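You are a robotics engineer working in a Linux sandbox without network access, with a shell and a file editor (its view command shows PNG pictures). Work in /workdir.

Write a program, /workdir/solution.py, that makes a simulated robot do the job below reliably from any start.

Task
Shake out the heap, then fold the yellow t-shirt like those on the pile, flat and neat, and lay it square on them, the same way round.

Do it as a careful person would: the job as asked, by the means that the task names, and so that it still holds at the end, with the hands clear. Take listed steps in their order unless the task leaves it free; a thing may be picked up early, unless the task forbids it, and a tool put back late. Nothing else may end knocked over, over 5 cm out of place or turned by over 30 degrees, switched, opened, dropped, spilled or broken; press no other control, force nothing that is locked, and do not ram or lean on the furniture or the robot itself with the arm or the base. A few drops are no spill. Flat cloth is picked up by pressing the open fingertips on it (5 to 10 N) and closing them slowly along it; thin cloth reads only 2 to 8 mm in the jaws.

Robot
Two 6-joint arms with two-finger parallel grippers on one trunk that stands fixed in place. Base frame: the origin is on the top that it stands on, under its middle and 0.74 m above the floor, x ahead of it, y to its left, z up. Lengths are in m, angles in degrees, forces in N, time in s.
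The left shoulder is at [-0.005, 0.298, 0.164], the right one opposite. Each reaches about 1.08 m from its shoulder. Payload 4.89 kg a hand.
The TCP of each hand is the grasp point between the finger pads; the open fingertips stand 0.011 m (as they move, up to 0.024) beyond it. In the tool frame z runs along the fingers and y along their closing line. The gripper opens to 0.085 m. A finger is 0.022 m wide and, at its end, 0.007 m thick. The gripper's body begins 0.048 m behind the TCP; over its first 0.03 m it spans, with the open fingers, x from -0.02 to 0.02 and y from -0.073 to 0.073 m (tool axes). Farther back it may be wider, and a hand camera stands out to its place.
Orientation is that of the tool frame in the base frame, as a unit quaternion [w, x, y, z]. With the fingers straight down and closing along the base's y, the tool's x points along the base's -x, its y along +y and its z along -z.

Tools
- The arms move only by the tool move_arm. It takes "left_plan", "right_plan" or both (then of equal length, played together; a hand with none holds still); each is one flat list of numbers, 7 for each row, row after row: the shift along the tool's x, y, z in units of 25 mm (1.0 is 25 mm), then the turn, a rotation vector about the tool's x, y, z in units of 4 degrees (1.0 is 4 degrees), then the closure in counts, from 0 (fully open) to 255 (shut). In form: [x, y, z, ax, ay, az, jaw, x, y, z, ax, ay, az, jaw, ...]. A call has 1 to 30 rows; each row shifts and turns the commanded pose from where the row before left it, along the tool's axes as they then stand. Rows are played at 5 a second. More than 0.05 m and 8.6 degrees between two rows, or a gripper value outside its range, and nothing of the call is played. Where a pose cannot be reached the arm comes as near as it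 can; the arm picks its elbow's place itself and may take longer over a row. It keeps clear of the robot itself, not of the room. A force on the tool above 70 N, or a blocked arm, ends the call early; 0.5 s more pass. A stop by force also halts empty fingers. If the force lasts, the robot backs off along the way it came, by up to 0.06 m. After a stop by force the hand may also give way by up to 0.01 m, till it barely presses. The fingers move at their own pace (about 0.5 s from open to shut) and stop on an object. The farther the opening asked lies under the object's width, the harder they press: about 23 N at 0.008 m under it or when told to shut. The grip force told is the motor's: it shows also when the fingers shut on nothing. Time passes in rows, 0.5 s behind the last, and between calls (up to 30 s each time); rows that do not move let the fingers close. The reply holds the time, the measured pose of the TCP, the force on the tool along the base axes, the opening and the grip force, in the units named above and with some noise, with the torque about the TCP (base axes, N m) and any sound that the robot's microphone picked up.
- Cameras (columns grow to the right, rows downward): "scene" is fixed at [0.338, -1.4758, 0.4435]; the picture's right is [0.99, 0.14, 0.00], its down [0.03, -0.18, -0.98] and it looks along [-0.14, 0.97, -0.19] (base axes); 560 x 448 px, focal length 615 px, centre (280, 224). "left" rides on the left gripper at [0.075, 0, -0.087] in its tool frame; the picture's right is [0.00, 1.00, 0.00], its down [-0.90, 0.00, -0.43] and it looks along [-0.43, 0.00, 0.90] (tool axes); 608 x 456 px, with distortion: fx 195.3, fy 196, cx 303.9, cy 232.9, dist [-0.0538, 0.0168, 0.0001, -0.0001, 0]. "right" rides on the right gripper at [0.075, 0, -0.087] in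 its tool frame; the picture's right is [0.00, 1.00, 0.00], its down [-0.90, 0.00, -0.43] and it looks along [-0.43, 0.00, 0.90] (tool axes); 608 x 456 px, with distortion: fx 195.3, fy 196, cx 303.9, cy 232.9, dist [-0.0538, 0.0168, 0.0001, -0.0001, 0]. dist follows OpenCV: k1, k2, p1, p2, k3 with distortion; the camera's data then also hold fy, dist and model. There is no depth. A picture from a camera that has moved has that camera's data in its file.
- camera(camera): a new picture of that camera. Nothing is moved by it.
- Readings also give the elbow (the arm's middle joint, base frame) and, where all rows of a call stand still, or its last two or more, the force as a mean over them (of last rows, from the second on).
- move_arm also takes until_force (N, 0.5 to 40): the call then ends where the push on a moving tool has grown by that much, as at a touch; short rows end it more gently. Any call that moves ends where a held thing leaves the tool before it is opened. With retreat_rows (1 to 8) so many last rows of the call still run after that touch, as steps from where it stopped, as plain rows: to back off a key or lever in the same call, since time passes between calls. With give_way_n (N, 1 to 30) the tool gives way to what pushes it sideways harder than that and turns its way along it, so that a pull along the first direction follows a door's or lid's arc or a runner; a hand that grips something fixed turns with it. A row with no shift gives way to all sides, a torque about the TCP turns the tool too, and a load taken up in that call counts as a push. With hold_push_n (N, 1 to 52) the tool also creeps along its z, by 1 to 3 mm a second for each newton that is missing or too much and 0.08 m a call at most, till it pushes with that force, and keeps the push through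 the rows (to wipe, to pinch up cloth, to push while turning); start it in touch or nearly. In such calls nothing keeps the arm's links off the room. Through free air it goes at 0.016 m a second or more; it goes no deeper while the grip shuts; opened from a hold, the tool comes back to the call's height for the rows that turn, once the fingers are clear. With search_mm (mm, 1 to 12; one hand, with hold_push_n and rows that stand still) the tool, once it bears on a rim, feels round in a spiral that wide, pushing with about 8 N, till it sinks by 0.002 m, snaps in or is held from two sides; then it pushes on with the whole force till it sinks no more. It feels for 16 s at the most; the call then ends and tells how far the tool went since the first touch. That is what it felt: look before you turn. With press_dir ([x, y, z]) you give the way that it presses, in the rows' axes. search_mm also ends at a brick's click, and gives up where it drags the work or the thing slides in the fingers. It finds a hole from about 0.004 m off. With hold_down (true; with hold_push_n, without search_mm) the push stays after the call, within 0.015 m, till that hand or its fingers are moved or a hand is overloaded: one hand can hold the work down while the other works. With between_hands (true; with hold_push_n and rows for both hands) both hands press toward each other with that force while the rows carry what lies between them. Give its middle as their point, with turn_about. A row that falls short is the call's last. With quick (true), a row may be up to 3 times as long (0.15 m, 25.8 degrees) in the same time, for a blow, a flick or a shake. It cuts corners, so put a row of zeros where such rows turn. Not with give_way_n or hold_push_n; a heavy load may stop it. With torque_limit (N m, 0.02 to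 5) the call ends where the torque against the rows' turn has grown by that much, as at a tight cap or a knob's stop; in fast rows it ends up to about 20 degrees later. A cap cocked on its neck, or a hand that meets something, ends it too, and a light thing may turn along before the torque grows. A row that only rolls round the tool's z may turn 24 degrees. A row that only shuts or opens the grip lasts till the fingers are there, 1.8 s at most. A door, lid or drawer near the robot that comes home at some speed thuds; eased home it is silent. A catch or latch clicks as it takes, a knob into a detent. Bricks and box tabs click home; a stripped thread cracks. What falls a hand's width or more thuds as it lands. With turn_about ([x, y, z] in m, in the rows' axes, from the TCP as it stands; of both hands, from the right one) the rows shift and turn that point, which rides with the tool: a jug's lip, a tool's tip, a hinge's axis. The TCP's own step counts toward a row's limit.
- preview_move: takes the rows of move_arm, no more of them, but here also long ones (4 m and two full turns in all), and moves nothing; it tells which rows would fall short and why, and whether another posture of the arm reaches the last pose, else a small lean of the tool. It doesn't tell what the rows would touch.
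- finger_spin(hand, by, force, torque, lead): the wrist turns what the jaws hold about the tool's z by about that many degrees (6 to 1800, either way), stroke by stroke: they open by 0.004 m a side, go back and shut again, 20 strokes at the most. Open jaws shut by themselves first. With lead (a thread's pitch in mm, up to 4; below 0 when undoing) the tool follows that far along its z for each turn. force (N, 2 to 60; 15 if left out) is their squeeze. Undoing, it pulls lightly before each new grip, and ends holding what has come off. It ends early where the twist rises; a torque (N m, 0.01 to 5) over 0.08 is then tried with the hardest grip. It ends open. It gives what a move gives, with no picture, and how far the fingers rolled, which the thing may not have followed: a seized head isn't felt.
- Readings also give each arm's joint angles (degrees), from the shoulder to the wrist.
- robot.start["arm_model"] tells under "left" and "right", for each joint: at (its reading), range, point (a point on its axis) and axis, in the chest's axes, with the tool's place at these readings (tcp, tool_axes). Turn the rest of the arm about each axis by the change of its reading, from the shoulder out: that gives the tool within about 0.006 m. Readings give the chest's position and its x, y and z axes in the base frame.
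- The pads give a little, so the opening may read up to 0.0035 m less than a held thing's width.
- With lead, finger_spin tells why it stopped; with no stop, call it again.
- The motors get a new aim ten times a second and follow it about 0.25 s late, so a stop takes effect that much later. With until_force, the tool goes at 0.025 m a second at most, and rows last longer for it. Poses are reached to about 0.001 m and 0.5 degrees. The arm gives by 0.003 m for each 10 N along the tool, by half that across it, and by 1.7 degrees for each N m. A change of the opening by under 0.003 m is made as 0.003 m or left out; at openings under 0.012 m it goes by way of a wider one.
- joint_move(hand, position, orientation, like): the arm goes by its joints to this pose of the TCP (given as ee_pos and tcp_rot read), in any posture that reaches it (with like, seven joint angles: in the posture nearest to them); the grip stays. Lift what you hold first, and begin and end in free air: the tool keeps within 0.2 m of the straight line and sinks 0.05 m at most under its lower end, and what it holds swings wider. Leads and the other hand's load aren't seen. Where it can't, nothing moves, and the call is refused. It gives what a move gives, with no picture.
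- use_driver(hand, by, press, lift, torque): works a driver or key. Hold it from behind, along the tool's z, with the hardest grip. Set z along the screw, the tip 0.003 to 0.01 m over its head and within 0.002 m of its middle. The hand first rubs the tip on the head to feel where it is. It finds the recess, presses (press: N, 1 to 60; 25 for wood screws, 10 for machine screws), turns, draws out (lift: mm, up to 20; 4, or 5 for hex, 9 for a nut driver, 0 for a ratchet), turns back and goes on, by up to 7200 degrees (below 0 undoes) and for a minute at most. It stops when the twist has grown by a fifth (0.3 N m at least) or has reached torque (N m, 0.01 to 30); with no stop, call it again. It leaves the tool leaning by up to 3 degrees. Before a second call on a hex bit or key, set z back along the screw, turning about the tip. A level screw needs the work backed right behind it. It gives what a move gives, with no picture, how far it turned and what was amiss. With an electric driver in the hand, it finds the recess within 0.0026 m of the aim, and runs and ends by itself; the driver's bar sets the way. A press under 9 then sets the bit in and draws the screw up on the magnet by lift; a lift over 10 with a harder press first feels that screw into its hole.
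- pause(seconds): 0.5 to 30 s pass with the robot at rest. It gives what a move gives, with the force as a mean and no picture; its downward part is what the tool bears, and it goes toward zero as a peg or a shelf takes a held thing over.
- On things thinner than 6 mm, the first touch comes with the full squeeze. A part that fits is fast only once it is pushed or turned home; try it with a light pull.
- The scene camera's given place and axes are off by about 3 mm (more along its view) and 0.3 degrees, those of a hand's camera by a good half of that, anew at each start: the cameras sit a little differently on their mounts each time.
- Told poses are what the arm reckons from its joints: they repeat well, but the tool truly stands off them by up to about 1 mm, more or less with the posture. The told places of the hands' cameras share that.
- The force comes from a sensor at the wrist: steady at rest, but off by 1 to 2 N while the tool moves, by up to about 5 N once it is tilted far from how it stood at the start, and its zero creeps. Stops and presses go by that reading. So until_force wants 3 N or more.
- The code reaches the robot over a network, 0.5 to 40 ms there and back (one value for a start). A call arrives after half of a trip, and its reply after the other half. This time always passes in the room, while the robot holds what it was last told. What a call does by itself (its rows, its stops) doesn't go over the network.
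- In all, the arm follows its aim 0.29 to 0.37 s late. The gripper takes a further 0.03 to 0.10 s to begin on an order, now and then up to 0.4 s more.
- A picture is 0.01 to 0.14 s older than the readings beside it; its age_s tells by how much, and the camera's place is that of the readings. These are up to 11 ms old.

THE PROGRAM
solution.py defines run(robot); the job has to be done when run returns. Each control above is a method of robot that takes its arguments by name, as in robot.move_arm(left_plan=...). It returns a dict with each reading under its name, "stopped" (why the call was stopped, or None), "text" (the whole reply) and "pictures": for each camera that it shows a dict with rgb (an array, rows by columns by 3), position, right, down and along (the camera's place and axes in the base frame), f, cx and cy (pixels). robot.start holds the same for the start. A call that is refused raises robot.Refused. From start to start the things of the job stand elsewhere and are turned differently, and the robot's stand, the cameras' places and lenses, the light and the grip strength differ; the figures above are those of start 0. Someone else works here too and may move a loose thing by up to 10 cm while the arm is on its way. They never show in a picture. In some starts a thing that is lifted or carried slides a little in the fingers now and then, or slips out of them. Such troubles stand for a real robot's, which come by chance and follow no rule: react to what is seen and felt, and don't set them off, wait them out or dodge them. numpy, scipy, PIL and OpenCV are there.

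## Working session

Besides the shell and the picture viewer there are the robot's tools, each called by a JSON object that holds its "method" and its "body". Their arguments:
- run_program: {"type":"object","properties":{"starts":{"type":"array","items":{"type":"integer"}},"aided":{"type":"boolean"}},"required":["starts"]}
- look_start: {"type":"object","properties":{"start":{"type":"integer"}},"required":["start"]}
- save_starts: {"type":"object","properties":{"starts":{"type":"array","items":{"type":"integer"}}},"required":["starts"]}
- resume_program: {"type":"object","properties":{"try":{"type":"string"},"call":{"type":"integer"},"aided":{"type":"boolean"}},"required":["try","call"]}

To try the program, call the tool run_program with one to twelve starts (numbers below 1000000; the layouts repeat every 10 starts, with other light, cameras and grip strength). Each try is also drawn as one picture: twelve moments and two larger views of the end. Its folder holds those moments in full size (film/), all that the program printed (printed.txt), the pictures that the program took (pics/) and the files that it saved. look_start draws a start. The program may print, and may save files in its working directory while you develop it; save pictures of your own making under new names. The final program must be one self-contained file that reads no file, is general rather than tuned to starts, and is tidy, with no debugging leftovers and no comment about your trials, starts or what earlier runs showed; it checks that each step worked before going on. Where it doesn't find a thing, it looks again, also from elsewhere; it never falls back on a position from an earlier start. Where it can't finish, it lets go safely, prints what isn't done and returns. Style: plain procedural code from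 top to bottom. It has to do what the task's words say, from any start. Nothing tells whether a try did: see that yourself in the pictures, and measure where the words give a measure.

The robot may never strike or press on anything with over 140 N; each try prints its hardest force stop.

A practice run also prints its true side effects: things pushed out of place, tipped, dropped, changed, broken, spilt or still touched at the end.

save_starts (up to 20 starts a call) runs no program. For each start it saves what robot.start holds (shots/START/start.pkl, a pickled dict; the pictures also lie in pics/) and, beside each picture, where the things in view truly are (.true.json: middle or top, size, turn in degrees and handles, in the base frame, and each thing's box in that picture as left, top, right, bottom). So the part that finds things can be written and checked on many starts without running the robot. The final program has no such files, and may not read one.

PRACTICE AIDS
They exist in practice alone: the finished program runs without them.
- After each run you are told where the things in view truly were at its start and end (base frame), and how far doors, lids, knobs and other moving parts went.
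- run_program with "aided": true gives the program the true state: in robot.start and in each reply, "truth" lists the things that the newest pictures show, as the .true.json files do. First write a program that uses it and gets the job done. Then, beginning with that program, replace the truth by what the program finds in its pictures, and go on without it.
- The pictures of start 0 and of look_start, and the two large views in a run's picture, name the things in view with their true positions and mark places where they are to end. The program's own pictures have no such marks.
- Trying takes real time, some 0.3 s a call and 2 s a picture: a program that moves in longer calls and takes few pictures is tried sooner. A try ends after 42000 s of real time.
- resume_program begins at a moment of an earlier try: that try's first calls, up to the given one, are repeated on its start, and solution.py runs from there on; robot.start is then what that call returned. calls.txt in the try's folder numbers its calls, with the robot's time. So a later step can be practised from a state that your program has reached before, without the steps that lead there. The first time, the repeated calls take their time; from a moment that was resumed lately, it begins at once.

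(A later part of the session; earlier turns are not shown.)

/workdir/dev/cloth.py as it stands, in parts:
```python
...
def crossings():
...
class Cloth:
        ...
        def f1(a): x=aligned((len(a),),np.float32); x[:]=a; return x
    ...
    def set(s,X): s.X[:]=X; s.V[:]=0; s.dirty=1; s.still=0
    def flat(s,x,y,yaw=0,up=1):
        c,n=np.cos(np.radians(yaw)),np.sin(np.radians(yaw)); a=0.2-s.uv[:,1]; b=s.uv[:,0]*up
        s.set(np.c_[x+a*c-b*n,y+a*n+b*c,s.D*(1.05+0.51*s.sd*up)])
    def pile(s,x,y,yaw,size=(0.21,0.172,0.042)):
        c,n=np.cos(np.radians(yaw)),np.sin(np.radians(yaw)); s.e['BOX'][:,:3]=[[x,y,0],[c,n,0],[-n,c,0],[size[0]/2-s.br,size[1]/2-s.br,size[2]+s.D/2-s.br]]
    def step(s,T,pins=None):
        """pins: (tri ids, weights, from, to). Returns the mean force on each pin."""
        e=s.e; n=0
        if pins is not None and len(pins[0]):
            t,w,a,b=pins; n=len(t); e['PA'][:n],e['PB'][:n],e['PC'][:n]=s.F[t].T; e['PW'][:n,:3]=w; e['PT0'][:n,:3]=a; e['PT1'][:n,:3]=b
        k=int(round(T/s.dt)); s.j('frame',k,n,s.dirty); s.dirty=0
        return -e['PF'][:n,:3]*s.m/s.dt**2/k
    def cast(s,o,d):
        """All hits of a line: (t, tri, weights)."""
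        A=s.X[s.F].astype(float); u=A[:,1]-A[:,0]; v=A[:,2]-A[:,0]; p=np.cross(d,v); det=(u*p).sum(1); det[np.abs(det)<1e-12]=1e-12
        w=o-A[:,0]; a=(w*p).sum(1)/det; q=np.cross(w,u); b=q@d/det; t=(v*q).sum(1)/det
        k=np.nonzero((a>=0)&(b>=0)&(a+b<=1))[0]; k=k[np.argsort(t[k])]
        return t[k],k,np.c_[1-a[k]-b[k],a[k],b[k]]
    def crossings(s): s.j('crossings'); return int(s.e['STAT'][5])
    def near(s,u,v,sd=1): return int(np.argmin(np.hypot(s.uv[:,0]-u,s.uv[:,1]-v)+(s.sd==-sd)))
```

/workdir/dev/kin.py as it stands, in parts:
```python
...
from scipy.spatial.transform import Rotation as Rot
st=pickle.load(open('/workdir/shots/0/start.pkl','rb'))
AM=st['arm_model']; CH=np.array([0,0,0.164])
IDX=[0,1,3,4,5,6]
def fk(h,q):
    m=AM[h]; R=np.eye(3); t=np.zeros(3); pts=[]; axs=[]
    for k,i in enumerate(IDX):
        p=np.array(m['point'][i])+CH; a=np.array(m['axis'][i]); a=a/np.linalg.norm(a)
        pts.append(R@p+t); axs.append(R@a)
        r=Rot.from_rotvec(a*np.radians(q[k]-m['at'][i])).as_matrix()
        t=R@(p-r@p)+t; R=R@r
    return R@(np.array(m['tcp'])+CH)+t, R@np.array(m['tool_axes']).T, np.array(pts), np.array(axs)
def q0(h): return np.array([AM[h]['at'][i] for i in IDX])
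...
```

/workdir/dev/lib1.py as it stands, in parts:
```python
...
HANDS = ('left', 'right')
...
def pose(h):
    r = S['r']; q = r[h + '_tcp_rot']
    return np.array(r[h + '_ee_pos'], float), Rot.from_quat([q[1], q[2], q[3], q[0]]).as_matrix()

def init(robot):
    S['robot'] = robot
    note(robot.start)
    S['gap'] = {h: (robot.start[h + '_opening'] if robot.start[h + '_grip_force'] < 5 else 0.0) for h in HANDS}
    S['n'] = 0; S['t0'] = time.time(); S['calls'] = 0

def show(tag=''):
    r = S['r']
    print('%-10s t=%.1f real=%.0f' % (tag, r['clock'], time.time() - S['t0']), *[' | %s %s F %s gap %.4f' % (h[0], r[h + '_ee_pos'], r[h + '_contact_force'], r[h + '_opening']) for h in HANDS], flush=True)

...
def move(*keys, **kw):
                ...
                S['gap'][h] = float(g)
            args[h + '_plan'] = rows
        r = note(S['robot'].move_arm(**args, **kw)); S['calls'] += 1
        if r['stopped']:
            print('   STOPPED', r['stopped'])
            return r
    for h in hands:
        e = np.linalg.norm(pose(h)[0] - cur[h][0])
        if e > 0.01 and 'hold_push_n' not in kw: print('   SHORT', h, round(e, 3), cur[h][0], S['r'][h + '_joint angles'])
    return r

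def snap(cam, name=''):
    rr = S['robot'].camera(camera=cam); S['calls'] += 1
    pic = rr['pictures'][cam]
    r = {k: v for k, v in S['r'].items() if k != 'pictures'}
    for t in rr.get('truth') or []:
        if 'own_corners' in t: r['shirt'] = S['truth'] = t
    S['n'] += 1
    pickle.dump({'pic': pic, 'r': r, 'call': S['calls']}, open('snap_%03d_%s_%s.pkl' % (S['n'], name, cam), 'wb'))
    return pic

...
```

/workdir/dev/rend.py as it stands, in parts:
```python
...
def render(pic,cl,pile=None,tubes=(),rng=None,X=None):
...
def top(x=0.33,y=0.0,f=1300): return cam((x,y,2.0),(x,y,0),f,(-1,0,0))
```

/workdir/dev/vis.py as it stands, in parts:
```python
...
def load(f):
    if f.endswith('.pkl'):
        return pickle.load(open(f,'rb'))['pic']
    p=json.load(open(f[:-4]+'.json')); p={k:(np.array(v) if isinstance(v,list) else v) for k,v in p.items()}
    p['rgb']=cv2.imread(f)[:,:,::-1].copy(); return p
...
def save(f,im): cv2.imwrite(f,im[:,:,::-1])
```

```bash
cd /workdir/dev && cat > mock.py <<'E'
"""Mock robot on the offline cloth."""
import os; os.environ['OPENBLAS_NUM_THREADS']='1'; os.environ['OMP_NUM_THREADS']='1'
import sys, pickle, time, numpy as np, cv2
cv2.setNumThreads(1)
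from scipy.spatial.transform import Rotation as Rot
from cloth import Cloth
import rend, vis
ST=pickle.load(open('/workdir/shots/0/start.pkl','rb')); AM=ST['arm_model']; IDX=[0,1,3,4,5,6]; HANDS=('left','right')
def rotm(v):
    a=np.sqrt(v@v)
    if a<1e-9: return np.eye(3)
    x,y,z=v/a; K=np.array([[0,-z,y],[z,0,-x],[-y,x,0]]); return np.eye(3)+np.sin(a)*K+(1-np.cos(a))*K@K
def rotv(R):
    v=np.array([R[2,1]-R[1,2],R[0,2]-R[2,0],R[1,0]-R[0,1]])/2; s=np.sqrt(v@v); return v*(np.arctan2(s,(np.trace(R)-1)/2)/s if s>1e-9 else 1)
MD={h:(np.array(AM[h]['point'])[IDX]+[0,0,0.164],np.array(AM[h]['axis'])[IDX],np.array(AM[h]['at'])[IDX],np.array(AM[h]['tcp'])+[0,0,0.164],Rot.from_matrix(np.array(AM[h]['tool_axes']).T).as_matrix(),np.array(AM[h]['range'])[IDX]) for h in HANDS}
def fk(h,q):
    Pn,Ax,at,tcp,T,_=MD[h]; R=np.eye(3); t=np.zeros(3); pts=[]; axs=[]
    for p,a,d in zip(Pn,Ax,np.radians(q-at)):
        pts.append(R@p+t); axs.append(R@a); r=rotm(a/np.sqrt(a@a)*d); t=R@(p-r@p)+t; R=R@r
    return R@tcp+t,R@T,np.array(pts),np.array(axs)
def ik(h,p,R,q):
    q=q.copy(); rg=MD[h][5]
    for _ in range(15):
        P,RR,pts,axs=fk(h,q); e=np.r_[p-P,0.3*rotv(R@RR.T)]
        if e@e<4e-8: break
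        J=np.r_[np.cross(axs,P-pts).T,0.3*axs.T]; dq=np.degrees(J.T@np.linalg.solve(J@J.T+1e-4*np.eye(6),e)); q=np.clip(q+dq*min(1,15/np.abs(dq).max()),rg[:,0],rg[:,1])
    return q,np.sqrt(e@e)
def tip(g): return np.sqrt(0.0568**2-(g/2-0.0054)**2)-0.0325
def body(h,q,gap):
    p,R,J,A=fk(h,q); n=(J[1]-J[0])/np.linalg.norm(J[1]-J[0]); x,y,z=R.T; el=J[2]+n*0.131; G=(170,170,172); K=(35,35,37)
    C=[('base',J[0]*[1,1,0],J[0]+[0,0,0.02],0.068,K),('shoulder',J[0],J[1]+n*0.01,0.062,K),('upper',J[1],el,0.055,G),('elbow',el+n*0.01,J[2],0.06,K),('fore',J[2],J[3],0.042,G),('w1',J[3]-n*0.01,J[4],0.043,K),
       ('w2',J[4],J[5],0.043,K),('w3',J[5]-z*0.01,p-z*0.115,0.043,K),('cam',p+x*0.075-z*0.095,p+x*0.05-z*0.12,0.02,K)]
    for sg in(1,-1): C+=[('link',p-z*0.09+y*sg*0.025,p-z*0.045+y*sg*(0.022+gap*0.45),0.018,K),('finger',p-z*0.04+y*sg*(gap/2+0.012),p+z*(tip(gap)-0.008)+y*sg*(gap/2+0.004),0.008,K)]
    return C
MAST=[('mast',np.array([-0.01,-0.02,0.1]),np.array([-0.19,-0.02,0.9]),0.016,(40,50,70)),('foot',np.array([-0.0,0.01,0.0]),np.array([-0.0,0.01,0.03]),0.042,(90,90,90)),('bracket',np.array([-0.07,-0.0,0.115]),np.array([0.015,-0.0,0.115]),0.035,(30,30,40))]
TT=np.linspace(0,1,9)[:,None]
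def clear(A,B):
    a=np.array([c[1]+(c[2]-c[1])*TT for c in A]); p=np.array([c[1] for c in B]); d=np.array([c[2] for c in B])-p
    w=a[:,:,None]-p; t=np.clip((w*d).sum(-1)/(d*d).sum(-1),0,1); D=np.linalg.norm(w-t[...,None]*d,axis=-1).min(1)-np.array([c[3] for c in A])[:,None]-np.array([c[3] for c in B]); i,j=np.unravel_index(D.argmin(),D.shape)
    return D[i,j],A[i][0],B[j][0]
class Hand:
    def __init__(s,h):
        s.h=h; s.q=MD[h][2].copy(); s.p,s.R=fk(h,s.q)[:2]; s.f1=[s.p.copy(),s.R.copy()]; s.f2=[s.p.copy(),s.R.copy()]; s.cmd=[s.p.copy(),s.R.copy()]; s.gap=s.want=0.085; s.drop(); s.F=np.zeros(3)
    def drop(s): s.tri=[]; s.w=[]; s.loc=[]; s.fing=[]; s.armed=set(); s.shut=False; s.nl={1:0,-1:0}
    def targets(s):
        if not s.tri: return np.zeros((0,3))
        f=np.array(s.fing)[:,None]; return s.p+(np.array(s.loc)+np.abs(f)*[0,0,tip(s.gap)]+f*[0,s.gap/2,0])@s.R.T
class Refused(Exception): pass
def heap(cl,seed):
    f='/tmp/heap_%d_%d.npy'%(cl.N,seed)
    if not os.path.exists(f):
        rs=np.random.RandomState(seed); cl.flat(0.3,0,0,rs.choice([1,-1]))
        for rep in range(2):
            t=[]
            while not len(t): _,t,w=cl.cast(cl.X[rs.randint(cl.N)]+[0.002,0.001,1],np.array([0,0,-1.]))
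            t,w=t[:2],w[:2]; p=(cl.X[cl.F[t]]*w[...,None]).sum(1)
            for d,T in [((0,0,0.42),1.0)]+[((*rs.randn(2)*0.035,-0.085),0.25) for _ in range(4)]:
                for i in range(int(T/0.02)): q=p+np.array(d)*0.02/T; cl.step(0.02,(t,w,p,q)); p=q
            cl.step(0.8)
        np.save(f,cl.X-np.r_[cl.X[:,:2].mean(0),0])
    return np.load(f)
class Mock:
    Refused=Refused
    def __init__(s,seed=0,cl=None,state=None,slip=0.0,**kw):
        s.rs=rs=np.random.RandomState(seed); s.cl=cl=cl or Cloth(**kw); s.H={h:Hand(h) for h in HANDS}; s.t=0.; s.awake=0.; s.film=[]; s.filming=0; s.warn={}; s.slip=slip; s.nextfilm=0; s.view=None
        s.pile=(rs.uniform(0.09,0.155),rs.uniform(0.17,0.21),rs.uniform(-21,21))
        if state is None: cl.set(heap(cl,seed)@rotm(np.array([0,0,rs.uniform(0,6.3)])).T+[rs.uniform(0.14,0.19),rs.uniform(-0.21,-0.18),0])
        elif not isinstance(state,str): cl.set(state)
        cl.pile(*s.pile); s.camerr={h:(rs.randn(3)*0.001,rotm(rs.randn(3)*0.002)) for h in HANDS}; s.cast=np.exp(rs.randn(3)*0.05+rs.randn()*0.12)
        s.start=s.reply(); s.start['arm_model']=AM; s.start['pictures']={h:s.picture(h) for h in HANDS}
    def say(s,k,v):
        if k not in s.warn or s.t-s.warn[k]>5: print('      !! t=%.1f'%s.t,k,v)
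        s.warn[k]=s.t
    def reply(s,stopped=None):
        r={'stopped':stopped,'text':'clock','clock':round(s.t,1),'pictures':{}}
        for h,H in s.H.items():
            q=Rot.from_matrix(H.R).as_quat(); r[h+'_ee_pos']=np.round(H.p,4).tolist(); r[h+'_tcp_rot']=[q[3],*q[:3]]
            r[h+'_opening']=round(max(0.002,0.0009*(H.nl[1]+H.nl[-1])) if H.shut and H.tri else H.gap,4); r[h+'_grip_force']=20. if H.want<0.002 else 0.; r[h+'_contact_force']=np.round(H.F,1).tolist()
            r[h+'_joint angles']=np.insert(H.q,2,0).round(1).tolist()
        return r
    def support(s,p):
        x,y,a=s.pile; c,n=np.cos(np.radians(a)),np.sin(np.radians(a)); d=p[:2]-[x,y]
        return 0.042 if abs(d@[c,n])<0.105 and abs(d@[-n,c])<0.086 else 0.0
    def grip(s,H,dt):
        cl=s.cl; x,y,z=H.R.T; cl_up=None
        if H.want>H.gap+0.002 and H.tri: H.drop(); cl.still=0
        if H.want>H.gap: H.gap=min(H.want,H.gap+0.17*dt); H.armed=set(); H.shut=False; return
        if H.shut or H.want>=H.gap: return
        if (H.p+z*tip(H.gap))[2]<cl.X[:,2].max()+0.01 and np.abs(cl.X-H.p).max(1).min()<0.07:
            for sg in(1,-1):
                for ox in(-0.007,0.007):
                    if (sg,ox) in H.armed: continue
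                    o=H.p+z*tip(H.gap)+y*sg*H.gap/2+x*ox; t,k,w=cl.cast(o,np.array([0,0,-1.])); m=(t>-0.03)&(t<0.012+0.002*len(t))
                    if m.any() and t[m].min()<0.002:
                        H.armed.add((sg,ox)); H.nl[sg]=max(H.nl[sg],m.sum())
                        for a,b,c in zip(t[m],k[m],w[m]): H.tri.append(b); H.w.append(c); H.fing.append(sg); H.loc.append(np.array([ox,0,0])+H.R.T@[0,0,-a])
        n=max(H.nl.values()); stop=max(H.want,min(0.03,2*n*cl.D*0.9)); H.gap=max(min(stop,H.gap),H.gap-0.17*dt)
        L=(cl.X-H.p)@H.R; cl.e['ACC'][(np.abs(L[:,0])<0.025)&(np.abs(L[:,1])<H.gap/2+0.002)&(np.abs(L[:,2])<0.04),:3]=z*cl.g*8*bool(H.tri)+[0,0,cl.g]
        if H.gap<=stop+1e-6 and H.want<0.003:
            H.shut=True
            for ox in(-0.007,0.007):
                for dz in(0.006,0.012,0.02):
                    loc=np.array([ox,0,tip(H.gap)-dz]); t,k,w=cl.cast(H.p+H.R@loc,y)
                    for a,b,c in zip(t,k,w):
                        if abs(a)<H.gap/2+0.005: H.tri.append(b); H.w.append(c); H.fing.append(0); H.loc.append(loc+[0,a,0])
    def tick(s,dt=0.02):
        cl=s.cl; old=[]; moving=False; cl.e['ACC'][:,:3]=[0,0,cl.g]
        for H in s.H.values():
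            a=H.targets(); k=1-np.exp(-dt/0.1); p0=H.p.copy(); g0=H.gap
            for f,g in((H.f1,H.cmd),(H.f2,H.f1)): f[0]=f[0]+(g[0]-f[0])*k; f[1]=f[1]@rotm(rotv(f[1].T@g[1])*k)
            H.p,H.R=H.f2[0].copy(),H.f2[1]; H.F=np.zeros(3); z=H.R[:,2]; pen=0
            for sg in(1,-1):
                o=H.p+z*tip(H.gap)+H.R[:,1]*sg*(H.gap/2+0.003); o[2]-=abs(H.R[2,0])*0.011; fl=s.support(o)
                if o[2]<fl+0.03 and not H.tri: fl+=0.0009*len(cl.cast(o,np.array([0,0,-1.]))[0])
                pen=max(pen,fl-o[2])
            if pen>0: H.p[2]+=pen; H.F[2]=pen*3300
            if H.F[2]>45: s.say('press '+H.h,H.F[2].round())
            s.grip(H,dt); b=H.targets()
            if len(a)!=len(b): a=np.r_[a[:len(b)],b[len(a):]]
            old.append((a,b)); moving|=bool(H.tri) and (np.abs(a-b).max()>2e-5 or g0!=H.gap)
            if H.shut and H.tri and s.slip and H.p[2]>0.08 and s.rs.rand()<s.slip*dt: print('      (slip %s t=%.1f)'%(H.h,s.t)); H.drop(); H.shut=True; H.gap=0; old[-1]=(a[:0],b[:0]); s.lost=True; moving=True
        if moving: cl.still=0
        Hs=list(s.H.values())
        if cl.still<10:
            X0=cl.X.copy(); tri=Hs[0].tri+Hs[1].tri; s.awake+=dt
            F=cl.step(dt,(tri,Hs[0].w+Hs[1].w,np.r_[old[0][0],old[1][0]],np.r_[old[0][1],old[1][1]]) if tri else None)
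            n=len(Hs[0].tri); Hs[0].Fc=F[:n].sum(0); Hs[1].Fc=F[n:].sum(0)
            cl.still=cl.still+1 if np.percentile(np.abs(cl.X-X0),99.5)<0.006*dt else 0
        for H in Hs:
            if H.tri: H.F=H.F+H.Fc
        s.t+=dt
        if s.filming and s.t>=s.nextfilm and cl.still<10: s.nextfilm=s.t+s.filming; s.film.append((s.t,cl.X.copy(),[(H.q.copy(),H.p.copy(),H.R.copy(),H.gap) for H in Hs]))
    def check(s):
        B={h:body(h,H.q,H.gap) for h,H in s.H.items()}; d=clear(B['left'],B['right'])
        if d[0]<0.005: s.say('arms',d)
        for h,C in B.items():
            d=clear(C[2:],MAST)
            if d[0]<0.005: s.say('mast '+h,d)
            d=clear(C[6:],C[:3])
            if d[0]<0.005: s.say('self '+h,d)
            for c in C[2:]:
                if max(c[1][0],c[2][0])+c[3]>0.697: s.say('wall '+h,c[0])
                if c[0]!='finger' and min(c[1][2]-s.support(c[1]),c[2][2]-s.support(c[2]))-c[3]<0.002: s.say('table '+h,c[0])
            if abs(s.H[h].q[4])<10: s.say('singular '+h,s.H[h].q.round())
    def wait(s,T):
        for _ in range(int(round(T/0.02))): s.tick()
    def pause(s,seconds): s.wait(seconds); return s.reply()
    def move_arm(s,left_plan=None,right_plan=None,quick=False,until_force=None,**kw):
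        plans={h:np.reshape(P,(-1,7)) for h,P in(('left',left_plan),('right',right_plan)) if P is not None}; n=len(next(iter(plans.values()))); assert 0<n<=30; b=3 if quick else 1
        for P in plans.values(): assert len(P)==n and (np.linalg.norm(P[:,:3],axis=1)<=2*b+1e-6).all() and (np.linalg.norm(P[:,3:6],axis=1)*4<=8.6*b+1e-6).all(),P
        F0={h:s.H[h].F.copy() for h in plans}; stopped=None; s.lost=False; s.wait(0.1); aim={h:[s.H[h].p.copy(),s.H[h].R.copy()] for h in plans}
        for i in range(n):
            T=0.2; goal={}
            for h,P in plans.items():
                H=s.H[h]; p,R=aim[h]; aim[h]=[p+R@P[i,:3]*0.025,R@rotm(np.radians(P[i,3:6]*4))]; q,e=ik(h,*aim[h],H.q)
                if e>0.003: s.say('reach '+h,(round(e,3),q.round(),aim[h][0].round(2)))
                T=max(T,np.abs(q-H.q).max()/(150 if quick else 90)); H.q=q; goal[h]=(H.cmd[0],H.cmd[1],*(fk(h,q)[:2] if e>0.003 else aim[h])); w=0.085*(1-P[i,6]/255)
                if abs(w-H.want)>1e-4 and np.abs(P[i,:6]).max()<0.05: T=max(T,0.9)
                H.want=w
                if until_force: T=max(T,np.linalg.norm(P[i,:3]))
            s.check(); m=int(round(T/0.02))
            for k in range(1,m+1):
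                for h,(p,R,p2,R2) in goal.items(): s.H[h].cmd=[p+(p2-p)*k/m,R@rotm(rotv(R.T@R2)*k/m)]
                s.tick()
                if until_force and any(np.linalg.norm(s.H[h].F-F0[h])>until_force for h in plans): stopped='the force on the tool changed by as much as was asked'
                if s.lost: stopped='the held thing left the tool'
                if max(np.linalg.norm(H.F) for H in s.H.values())>70: stopped='force above 70'; s.say('FORCE',0)
                if stopped: break
            if stopped:
                for h in plans: H=s.H[h]; H.cmd=[H.f1[0].copy(),H.f1[1].copy()]; H.q=ik(h,*H.cmd,H.q)[0]
                break
        s.wait(0.7); return s.reply(stopped)
    def tubes(s,skip=None):
        return [c[1:] for h,H in s.H.items() for c in body(h,H.q,H.gap) if not(h==skip and c[0] in('cam','w3','w2'))]+[c[1:] for c in MAST]
    def picture(s,h):
        H=s.H[h]; ref=ST['pictures']['left']; A=np.array([[0,1,0],[-0.9026,0,-0.4306],[-0.4306,0,0.9026]]); pic={k:ref[k] for k in('f','fy','cx','cy','dist')}
        mk=lambda d,R:dict(pic,position=H.p+H.R@([0.075,0,-0.087]+d),right=H.R@R@A[0],down=H.R@R@A[1],along=H.R@R@A[2])
        rgb=rend.render(mk(*s.camerr[h]),s.cl,s.pile,s.tubes(h),s.rs); return dict(mk(np.zeros(3),np.eye(3)),rgb=np.clip(rgb*s.cast,0,255).astype(np.uint8))
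    def camera(s,camera): s.wait(0.04); return {'pictures':{camera:s.picture(camera if camera!='scene' else 'left')},'truth':[s.truth()]}
    def at(s,u,v,sd=1): return s.cl.X[s.cl.near(u,v,sd)].astype(float)
    def truth(s):
        T=s.cl.T; return dict(own_corners=[s.at(sg*T[k][0],T[k][1]).round(3).tolist() for k in('hem','st') for sg in(-1,1)],neck=s.at(0,0.015,-1).round(3).tolist(),lies_open=0,top_z=round(float(s.cl.X[:,2].max()),3))
    def shot(s,view=None,arms=False,X=None): return rend.render(view or rend.top(),s.cl,s.pile,s.tubes() if arms else (),X=X)
    def frames(s,view,items=None):
        out=[]
        for t,X,hs in (items or s.film):
            tb=[c[1:] for h,(q,p,R,g) in zip(HANDS,hs) for c in body(h,ik(h,p,R,q)[0],g)[7:]]; im=rend.render(view,s.cl,s.pile,tb,X=X); cv2.putText(im,'%.1f'%t,(5,30),0,1,(0,0,0),2); out.append(im)
        return out
def sheet(f,ims,cols,scale=1.0):
    ims=[cv2.resize(i,None,fx=scale,fy=scale,interpolation=cv2.INTER_AREA) for i in ims]; ims+=[ims[0]*0]*(-len(ims)%cols)
    vis.save(f,np.concatenate([np.concatenate(ims[i:i+cols],1) for i in range(0,len(ims),cols)],0))
E
cat > /tmp/cal.py <<'E'
import sys; sys.path.insert(0,'/workdir/dev')
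from mock import *
import runpy, contextlib, io
os.makedirs('/tmp/w',exist_ok=True); os.chdir('/tmp/w')
src=open('/workdir/dev/lib1.py').read()+open('/workdir/dev/e3.py').read()
def one(kw):
    g={}; exec(src,g); cl=Cloth(**kw); cl.flat(0.42,-0.08); m=Mock(0,cl,'keep'); g['init'](m); ims=[]
    g['move']({'left':([0.5,-0.02,0.42],g['down'](0))}); P=g['shirt_points'](g['snap']('left'))
    V=dict(gap=0.06,force=False,dz=0.0,rows=1,shake=2)
    for tag, idx, width, z in (('c4', (2, 3), 0.44, 0.48), ('c5', (0, 1), 0.28, 0.5)):
        ends = sorted([np.array(m.truth()['own_corners'][i][:2]) for i in idx], key=lambda e: -e[1]); goals={}
        for h,e in zip(HANDS,ends):
            p,d=g['grip_point'](P,e); goals[h]=(p,g['yaw_for'](h,d,-60*g['SIDE'][h]))
        g['pinch'](goals,V); P=g['lay_two'](V,tag,width,z); ims.append(m.shot(rend.top(0.45,-0.05,1500)))
    print(cl.crossings(),m.awake); return ims
t=time.time(); ims=[]
for kw in eval(sys.argv[1]): ims+=one(kw); print('time',time.time()-t)
sheet('/tmp/cal.png',ims,4,0.7)
E
python /tmp/cal.py "[dict(h=0.02,dt=0.001),dict(h=0.016,dt=0.001)]"
```

```text
hover      t=5.2 real=2  | l [0.5014, 0.1363, 0.0369] F [0.0, 0.0, 0.0] gap 0.0600  | r [0.5013, -0.2963, 0.0368] F [0.0, 0.0, 0.0] gap 0.0600
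touch      t=6.5 real=2  | l [0.5014, 0.1363, 0.0187] F [0.0, 0.0, 0.2] gap 0.0600  | r [0.5014, -0.2963, 0.0187] F [0.0, 0.0, 0.1] gap 0.0600
shut       t=7.5 real=3  | l [0.5014, 0.1363, 0.0243] F [0.1, -0.3, 0.8] gap 0.0027  | r [0.5013, -0.2963, 0.0243] F [0.1, 0.3, 0.9] gap 0.0036
up         t=10.6 real=6  | l [0.3601, 0.12, 0.4798] F [0.0, -0.2, -0.4] gap 0.0027  | r [0.3601, -0.28, 0.4798] F [0.0, 0.2, -0.4] gap 0.0036
   STOPPED the force on the tool changed by as much as was asked
taut       t=13.8 real=7  | l [0.3599, 0.1772, 0.4801] F [0.0, -3.5, -0.4] gap 0.0027  | r [0.36, -0.3373, 0.4801] F [-0.0, 3.5, -0.4] gap 0.0036
TRUTH c4 hang [[0.335, -0.226, 0.206], [0.325, 0.078, 0.209], [0.352, -0.344, 0.481], [0.375, 0.163, 0.495]] neck [0.355, -0.077, 0.401] open 0 top 0.495
width 0.5145
shaken     t=16.9 real=10  | l [0.36, 0.1713, 0.4797] F [0.0, -2.9, -0.4] gap 0.0027  | r [0.36, -0.3312, 0.4797] F [-0.0, 2.9, -0.4] gap 0.0036
laid       t=20.7 real=13  | l [0.6099, 0.1712, 0.0402] F [-0.0, -2.7, -0.2] gap 0.0027  | r [0.6099, -0.3313, 0.0402] F [-0.0, 2.8, -0.1] gap 0.0036
free       t=23.2 real=14  | l [0.6001, 0.2012, 0.1399] F [0.0, 0.0, 0.0] gap 0.0400  | r [0.6, -0.3612, 0.1399] F [0.0, 0.0, 0.0] gap 0.0400
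look       t=26.4 real=15  | l [0.5, -0.0199, 0.42] F [0.0, 0.0, 0.0] gap 0.0850  | r [0.4501, -0.5999, 0.35] F [0.0, 0.0, 0.0] gap 0.0850
TRUTH c4 flat [[0.373, -0.227, 0.001], [0.37, 0.079, 0.001], [0.613, -0.307, 0.034], [0.612, 0.134, 0.044]] neck [0.563, -0.074, 0.001] open 0 top 0.044
hover      t=29.7 real=16  | l [0.3853, 0.0632, 0.0369] F [0.0, 0.0, 0.0] gap 0.0600  | r [0.3875, -0.2105, 0.0369] F [0.0, 0.0, 0.0] gap 0.0600
touch      t=31.0 real=17  | l [0.3853, 0.0632, 0.0187] F [0.0, 0.0, 0.3] gap 0.0600  | r [0.3874, -0.2104, 0.0187] F [0.0, 0.0, 0.4] gap 0.0600
shut       t=32.0 real=18  | l [0.3853, 0.0632, 0.0243] F [0.1, -0.2, 0.9] gap 0.0027  | r [0.3874, -0.2104, 0.0243] F [0.1, 0.1, 1.0] gap 0.0027
up         t=35.0 real=21  | l [0.36, 0.04, 0.4998] F [-0.0, -0.1, -0.4] gap 0.0027  | r [0.36, -0.2, 0.4998] F [-0.0, 0.0, -0.4] gap 0.0027
taut       t=38.2 real=23  | l [0.36, 0.1, 0.5001] F [0.0, -2.5, -0.5] gap 0.0027  | r [0.3601, -0.26, 0.5001] F [-0.0, 2.5, -0.3] gap 0.0027
TRUTH c5 hang [[0.362, -0.225, 0.513], [0.357, 0.103, 0.481], [0.315, -0.244, 0.201], [0.31, 0.09, 0.203]] neck [0.35, -0.069, 0.133] open 0 top 0.513
width 0.36
shaken     t=41.4 real=25  | l [0.36, 0.094, 0.4997] F [0.0, -2.1, -0.5] gap 0.0027  | r [0.36, -0.254, 0.4997] F [-0.0, 2.1, -0.3] gap 0.0027
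laid       t=45.4 real=28  | l [0.6099, 0.094, 0.0403] F [0.0, -2.0, -0.1] gap 0.0027  | r [0.6099, -0.254, 0.0403] F [-0.0, 2.2, 0.1] gap 0.0027
free       t=47.9 real=30  | l [0.6001, 0.124, 0.1398] F [0.0, 0.0, 0.0] gap 0.0400  | r [0.6, -0.2839, 0.1398] F [0.0, 0.0, 0.0] gap 0.0400
look       t=51.1 real=30  | l [0.5, -0.02, 0.42] F [0.0, 0.0, 0.0] gap 0.0850  | r [0.4501, -0.6, 0.35] F [0.0, 0.0, 0.0] gap 0.0850
TRUTH c5 flat [[0.605, -0.191, 0.05], [0.582, 0.067, 0.026], [0.442, -0.304, 0.001], [0.44, 0.172, 0.001]] neck [0.341, -0.066, 0.001] open 0 top 0.05
0 30.93999999999943
time 31.79310393333435
hover      t=5.2 real=2  | l [0.5013, 0.1363, 0.0369] F [0.0, 0.0, 0.0] gap 0.0600  | r [0.5013, -0.2963, 0.0368] F [0.0, 0.0, 0.0] gap 0.0600
touch      t=6.5 real=2  | l [0.5015, 0.1363, 0.0187] F [0.0, 0.0, 0.2] gap 0.0600  | r [0.5014, -0.2963, 0.0187] F [0.0, 0.0, 0.1] gap 0.0600
shut       t=7.5 real=4  | l [0.5014, 0.1363, 0.0243] F [0.1, -0.2, 0.9] gap 0.0027  | r [0.5013, -0.2963, 0.0243] F [0.1, 0.2, 0.9] gap 0.0036
up         t=10.6 real=7  | l [0.36, 0.12, 0.4798] F [0.0, -0.2, -0.4] gap 0.0027  | r [0.3601, -0.28, 0.4798] F [0.0, 0.2, -0.4] gap 0.0036
taut       t=13.8 real=10  | l [0.36, 0.18, 0.4801] F [-0.0, -2.6, -0.4] gap 0.0027  | r [0.36, -0.34, 0.4801] F [0.0, 2.6, -0.4] gap 0.0036
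TRUTH c4 hang [[0.337, -0.233, 0.211], [0.335, 0.072, 0.211], [0.357, -0.354, 0.482], [0.352, 0.189, 0.483]] neck [0.352, -0.087, 0.397] open 0 top 0.491
width 0.52
shaken     t=16.9 real=14  | l [0.36, 0.174, 0.4797] F [0.0, -2.1, -0.3] gap 0.0027  | r [0.36, -0.334, 0.4797] F [0.0, 2.1, -0.4] gap 0.0036
laid       t=20.7 real=18  | l [0.6099, 0.174, 0.0403] F [-0.0, -2.0, -0.2] gap 0.0027  | r [0.6099, -0.334, 0.0403] F [-0.0, 2.0, -0.1] gap 0.0036
free       t=23.2 real=20  | l [0.6001, 0.204, 0.1398] F [0.0, 0.0, 0.0] gap 0.0400  | r [0.6, -0.364, 0.1398] F [0.0, 0.0, 0.0] gap 0.0400
look       t=26.4 real=20  | l [0.5, -0.02, 0.42] F [0.0, 0.0, 0.0] gap 0.0850  | r [0.4501, -0.5999, 0.35] F [0.0, 0.0, 0.0] gap 0.0850
TRUTH c4 flat [[0.373, -0.233, 0.001], [0.373, 0.072, 0.001], [0.65, -0.315, 0.009], [0.654, 0.153, 0.011]] neck [0.562, -0.086, 0.001] open 0 top 0.042
hover      t=29.7 real=22  | l [0.3886, 0.0565, 0.0369] F [0.0, 0.0, 0.0] gap 0.0600  | r [0.3879, -0.2168, 0.0369] F [0.0, 0.0, 0.0] gap 0.0600
touch      t=31.0 real=23  | l [0.3886, 0.0566, 0.0187] F [0.0, 0.0, 0.3] gap 0.0600  | r [0.3878, -0.2168, 0.0187] F [0.0, 0.0, 0.4] gap 0.0600
shut       t=32.0 real=24  | l [0.3887, 0.0565, 0.0243] F [0.0, -0.2, 1.1] gap 0.0036  | r [0.3878, -0.2167, 0.0243] F [0.0, 0.2, 0.9] gap 0.0027
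up         t=35.1 real=28  | l [0.36, 0.04, 0.4998] F [-0.0, -0.1, -0.4] gap 0.0036  | r [0.3601, -0.2, 0.4998] F [-0.0, 0.1, -0.4] gap 0.0027
taut       t=38.3 real=31  | l [0.36, 0.1, 0.5001] F [0.0, -2.1, -0.4] gap 0.0036  | r [0.36, -0.26, 0.5001] F [-0.0, 2.1, -0.4] gap 0.0027
TRUTH c5 hang [[0.371, -0.239, 0.508], [0.366, 0.109, 0.49], [0.325, -0.248, 0.197], [0.311, 0.085, 0.201]] neck [0.365, -0.07, 0.131] open 0 top 0.508
width 0.36
shaken     t=41.4 real=34  | l [0.36, 0.094, 0.4997] F [0.0, -1.8, -0.4] gap 0.0036  | r [0.36, -0.254, 0.4997] F [-0.0, 1.8, -0.4] gap 0.0027
laid       t=45.4 real=38  | l [0.6099, 0.094, 0.0403] F [0.0, -1.7, -0.0] gap 0.0036  | r [0.6099, -0.254, 0.0403] F [-0.0, 1.7, -0.1] gap 0.0027
free       t=47.9 real=42  | l [0.6, 0.124, 0.1398] F [0.0, 0.0, 0.0] gap 0.0400  | r [0.6, -0.284, 0.1398] F [0.0, 0.0, 0.0] gap 0.0400
look       t=51.1 real=45  | l [0.5001, -0.02, 0.42] F [0.0, 0.0, 0.0] gap 0.0850  | r [0.4501, -0.5999, 0.35] F [0.0, 0.0, 0.0] gap 0.0850
TRUTH c5 flat [[0.592, -0.207, 0.025], [0.583, 0.052, 0.021], [0.442, -0.303, 0.001], [0.458, 0.172, 0.001]] neck [0.348, -0.07, 0.001] open 0 top 0.037
5 35.980000000000025
time 78.60801434516907
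```

View /tmp/cal.png

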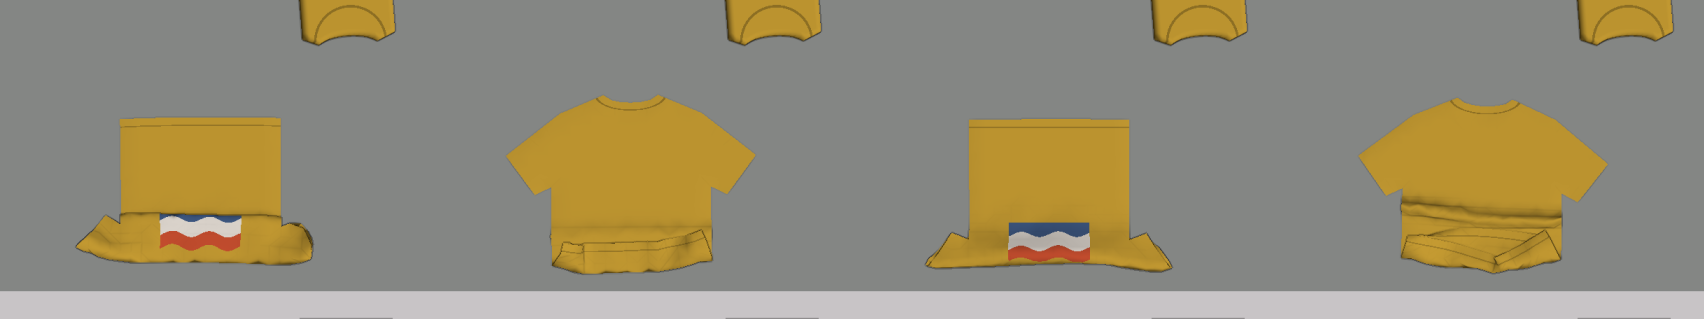

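```bash
cd /workdir; grep -h "TRUTH c[345]\|width\|^taut" runs/006_start1[4679]/printed.txt runs/006_start18/printed.txt | cut -c1-220
```

```text
taut       t=61.5 real=2772  | l [0.3608, 0.1338, 0.4497] F [0.7, -1.8, 0.2] gap 0.0065  | r [0.3602, -0.2944, 0.4495] F [-0.1, 1.9, 0.1] gap 0.0072
TRUTH c3 hang [[0.353, -0.252, 0.421], [0.348, -0.106, 0.253], [0.357, 0.141, 0.423], [0.329, -0.193, 0.3]] neck [0.345, 0.037, 0.391] open 0.16 top 0.473
width 0.4282
TRUTH c3 flat [[0.603, -0.244, 0.002], [0.443, -0.112, 0.002], [0.614, 0.138, 0.009], [0.458, -0.2, 0.004]] neck [0.541, 0.034, 0.002] open 0.39 top 0.044
taut       t=89.1 real=5520  | l [0.3596, 0.1365, 0.4798] F [1.1, -2.4, -0.6] gap 0.0056  | r [0.3613, -0.2945, 0.4766] F [0.6, 2.9, 1.0] gap 0.0040
TRUTH c4 hang [[0.371, -0.189, 0.155], [0.38, 0.118, 0.189], [0.357, 0.153, 0.462], [0.36, -0.297, 0.456]] neck [0.336, -0.014, 0.461] open 0.14 top 0.504
width 0.431
TRUTH c4 flat [[0.377, -0.194, 0.008], [0.429, 0.105, 0.002], [0.619, 0.157, 0.008], [0.618, -0.237, 0.005]] neck [0.565, 0.007, 0.017] open 0.56 top 0.046
taut       t=114.1 real=7541  | l [0.361, 0.0714, 0.4987] F [0.7, -0.8, -0.5] gap 0.0036  | r [0.3601, -0.2315, 0.4994] F [0.5, 1.5, 0.5] gap 0.0029
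TRUTH c5 hang [[0.361, -0.236, 0.486], [0.36, 0.073, 0.489], [0.329, 0.077, 0.179], [0.347, -0.223, 0.164]] neck [0.371, -0.04, 0.112] open 0.13 top 0.506
width 0.3029
TRUTH c5 flat [[0.606, -0.223, 0.024], [0.6, 0.068, 0.033], [0.429, 0.078, 0.001], [0.419, -0.231, 0.001]] neck [0.288, -0.042, 0.012] open 0.63 top 0.044
taut       t=52.7 real=2300  | l [0.3606, 0.1748, 0.4495] F [0.4, -3.0, 0.4] gap 0.0035  | r [0.3602, -0.335, 0.4497] F [0.2, 3.3, 0.0] gap 0.0032
TRUTH c3 hang [[0.361, -0.348, 0.426], [0.379, -0.133, 0.307], [0.361, 0.181, 0.423], [0.36, -0.189, 0.171]] neck [0.369, 0.046, 0.255] open 0.12 top 0.476
width 0.5098
TRUTH c3 flat [[0.638, -0.329, 0.002], [0.516, -0.124, 0.002], [0.617, 0.179, 0.001], [0.418, -0.189, 0.001]] neck [0.442, 0.055, 0.002] open 0.62 top 0.026
taut       t=75.2 real=3658  | l [0.3616, 0.1339, 0.4758] F [0.1, -3.0, 0.1] gap 0.0064  | r [0.3603, -0.2942, 0.4738] F [0.2, 3.9, 0.2] gap 0.0045
TRUTH c4 hang [[0.373, -0.259, 0.185], [0.368, 0.027, 0.182], [0.355, 0.154, 0.461], [0.358, -0.312, 0.451]] neck [0.357, -0.056, 0.405] open 0.13 top 0.486
width 0.42810000000000004
TRUTH c4 flat [[0.438, -0.258, 0.005], [0.417, 0.014, 0.002], [0.617, 0.15, 0.019], [0.612, -0.291, 0.017]] neck [0.557, -0.052, 0.006] open 0.52 top 0.039
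taut       t=100.6 real=5919  | l [0.3649, 0.0576, 0.4945] F [-0.1, -2.6, -0.4] gap 0.0040  | r [0.3624, -0.2118, 0.4943] F [1.1, 3.2, -0.3] gap 0.0051
TRUTH c5 hang [[0.357, -0.236, 0.472], [0.361, 0.066, 0.466], [0.348, 0.049, 0.146], [0.43, -0.227, 0.214]] neck [0.387, -0.101, 0.116] open 0.13 top 0.51
width 0.2694
TRUTH c5 flat [[0.608, -0.227, 0.012], [0.617, 0.056, 0.039], [0.411, 0.083, 0.003], [0.471, -0.184, 0.001]] neck [0.318, -0.099, 0.004] open 0.59 top 0.043
taut       t=72.8 real=3916  | l [0.3605, 0.144, 0.4492] F [-0.2, -0.4, -0.8] gap 0.0057  | r [0.3603, -0.3035, 0.4492] F [-0.8, 0.5, -0.5] gap 0.0067
TRUTH c3 hang [[0.351, -0.291, 0.403], [0.406, -0.162, 0.31], [0.359, 0.157, 0.43], [0.358, -0.204, 0.188]] neck [0.361, 0.03, 0.279] open 0.17 top 0.467
width 0.4475
TRUTH c3 flat [[0.585, -0.286, 0.006], [0.555, -0.165, 0.002], [0.611, 0.151, 0.008], [0.403, -0.22, 0.001]] neck [0.453, 0.024, 0.002] open 0.52 top 0.044
taut       t=104.2 real=6518  | l [0.3608, 0.1526, 0.478] F [0.0, -1.3, -1.0] gap 0.0059  | r [0.3601, -0.3123, 0.4772] F [-0.9, 0.8, -0.8] gap 0.0073
TRUTH c4 hang [[0.369, -0.265, 0.183], [0.357, 0.018, 0.164], [0.361, 0.168, 0.459], [0.362, -0.32, 0.445]] neck [0.349, -0.082, 0.405] open 0.13 top 0.484
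width 0.46490000000000004
TRUTH c4 flat [[0.44, -0.274, 0.004], [0.383, 0.002, 0.002], [0.613, 0.164, 0.006], [0.607, -0.305, 0.001]] neck [0.548, -0.076, 0.006] open 0.58 top 0.041
taut       t=133.0 real=8543  | l [0.3623, 0.0585, 0.4965] F [-0.6, -0.6, -0.7] gap 0.0057  | r [0.3601, -0.2195, 0.496] F [-1.0, 1.2, 0.1] gap 0.0035
TRUTH c5 hang [[0.361, -0.222, 0.473], [0.361, 0.062, 0.481], [0.32, 0.047, 0.159], [0.349, -0.158, 0.235]] neck [0.395, -0.14, 0.14] open 0.13 top 0.522
width 0.278
TRUTH c5 flat [[0.605, -0.222, 0.002], [0.599, 0.055, 0.024], [0.385, 0.064, 0.007], [0.39, -0.16, 0.011]] neck [0.388, -0.145, 0.002] open 0.52 top 0.049
taut       t=71.5 real=3008  | l [0.3604, 0.1789, 0.4495] F [-0.1, -2.4, -0.4] gap 0.0043  | r [0.3603, -0.3393, 0.4492] F [0.2, 3.8, 0.3] gap 0.0053
TRUTH c3 hang [[0.362, -0.35, 0.422], [0.374, -0.133, 0.288], [0.359, 0.192, 0.425], [0.341, -0.182, 0.165]] neck [0.356, 0.054, 0.254] open 0.14 top 0.457
width 0.5182
TRUTH c3 flat [[0.641, -0.339, 0.006], [0.503, -0.132, 0.002], [0.611, 0.179, 0.006], [0.414, -0.188, 0.001]] neck [0.443, 0.056, 0.002] open 0.6 top 0.034
taut       t=100.8 real=5600  | l [0.3603, 0.1446, 0.4779] F [0.1, -1.7, 0.3] gap 0.0037  | r [0.3596, -0.3025, 0.4758] F [0.0, 3.3, 0.7] gap 0.0059
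TRUTH c4 hang [[0.368, -0.276, 0.201], [0.364, 0.006, 0.193], [0.359, 0.156, 0.451], [0.35, -0.316, 0.45]] neck [0.344, -0.083, 0.39] open 0.13 top 0.491
width 0.4471
TRUTH c4 flat [[0.439, -0.284, 0.003], [0.423, 0.004, 0.002], [0.626, 0.151, 0.011], [0.595, -0.304, 0.003]] neck [0.534, -0.083, 0.006] open 0.53 top 0.039
taut       t=131.8 real=8486  | l [0.3632, 0.0652, 0.495] F [0.0, -2.2, 0.2] gap 0.0053  | r [0.3601, -0.2246, 0.4964] F [0.2, 3.8, 0.1] gap 0.0065
TRUTH c5 hang [[0.357, -0.235, 0.472], [0.367, 0.08, 0.468], [0.318, 0.038, 0.233], [0.317, -0.225, 0.249]] neck [0.381, -0.056, 0.178] open 0.14 top 0.508
width 0.2898
TRUTH c5 flat [[0.607, -0.224, 0.01], [0.592, 0.071, 0.015], [0.387, 0.007, 0.024], [0.405, -0.171, 0.014]] neck [0.429, -0.061, 0.002] open 0.44 top 0.052
taut       t=65.1 real=2660  | l [0.3597, 0.1769, 0.4497] F [0.4, -1.3, 0.9] gap 0.0040  | r [0.3608, -0.3372, 0.4493] F [0.4, 2.5, 2.4] gap 0.0040
TRUTH c3 hang [[0.363, -0.353, 0.433], [0.381, -0.128, 0.295], [0.359, 0.186, 0.423], [0.36, -0.188, 0.162]] neck [0.36, 0.051, 0.246] open 0.14 top 0.466
width 0.5141
TRUTH c3 flat [[0.636, -0.342, 0.003], [0.514, -0.132, 0.002], [0.614, 0.183, 0.006], [0.416, -0.188, 0.001]] neck [0.439, 0.05, 0.002] open 0.62 top 0.029
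taut       t=94.8 real=5208  | l [0.3621, 0.148, 0.4771] F [0.2, -1.0, 1.2] gap 0.0044  | r [0.3613, -0.3099, 0.4737] F [0.0, 1.8, 2.7] gap 0.0057
TRUTH c4 hang [[0.37, -0.274, 0.176], [0.362, 0.02, 0.17], [0.359, 0.165, 0.455], [0.362, -0.324, 0.445]] neck [0.348, -0.076, 0.383] open 0.12 top 0.476
width 0.4579
TRUTH c4 flat [[0.424, -0.282, 0.004], [0.396, 0.014, 0.003], [0.601, 0.156, 0.019], [0.615, -0.303, 0.016]] neck [0.528, -0.072, 0.006] open 0.55 top 0.032
taut       t=123.0 real=7554  | l [0.3605, 0.0669, 0.496] F [0.5, -1.7, 1.1] gap 0.0023  | r [0.3613, -0.228, 0.496] F [0.4, 2.3, 2.3] gap 0.0053
TRUTH c5 hang [[0.362, -0.241, 0.467], [0.357, 0.076, 0.47], [0.322, 0.058, 0.166], [0.334, -0.22, 0.175]] neck [0.368, -0.047, 0.103] open 0.14 top 0.491
width 0.2949
TRUTH c5 flat [[0.595, -0.212, 0.016], [0.595, 0.076, 0.018], [0.379, 0.088, 0.001], [0.412, -0.246, 0.005]] neck [0.292, -0.046, 0.003] open 0.63 top 0.038
```

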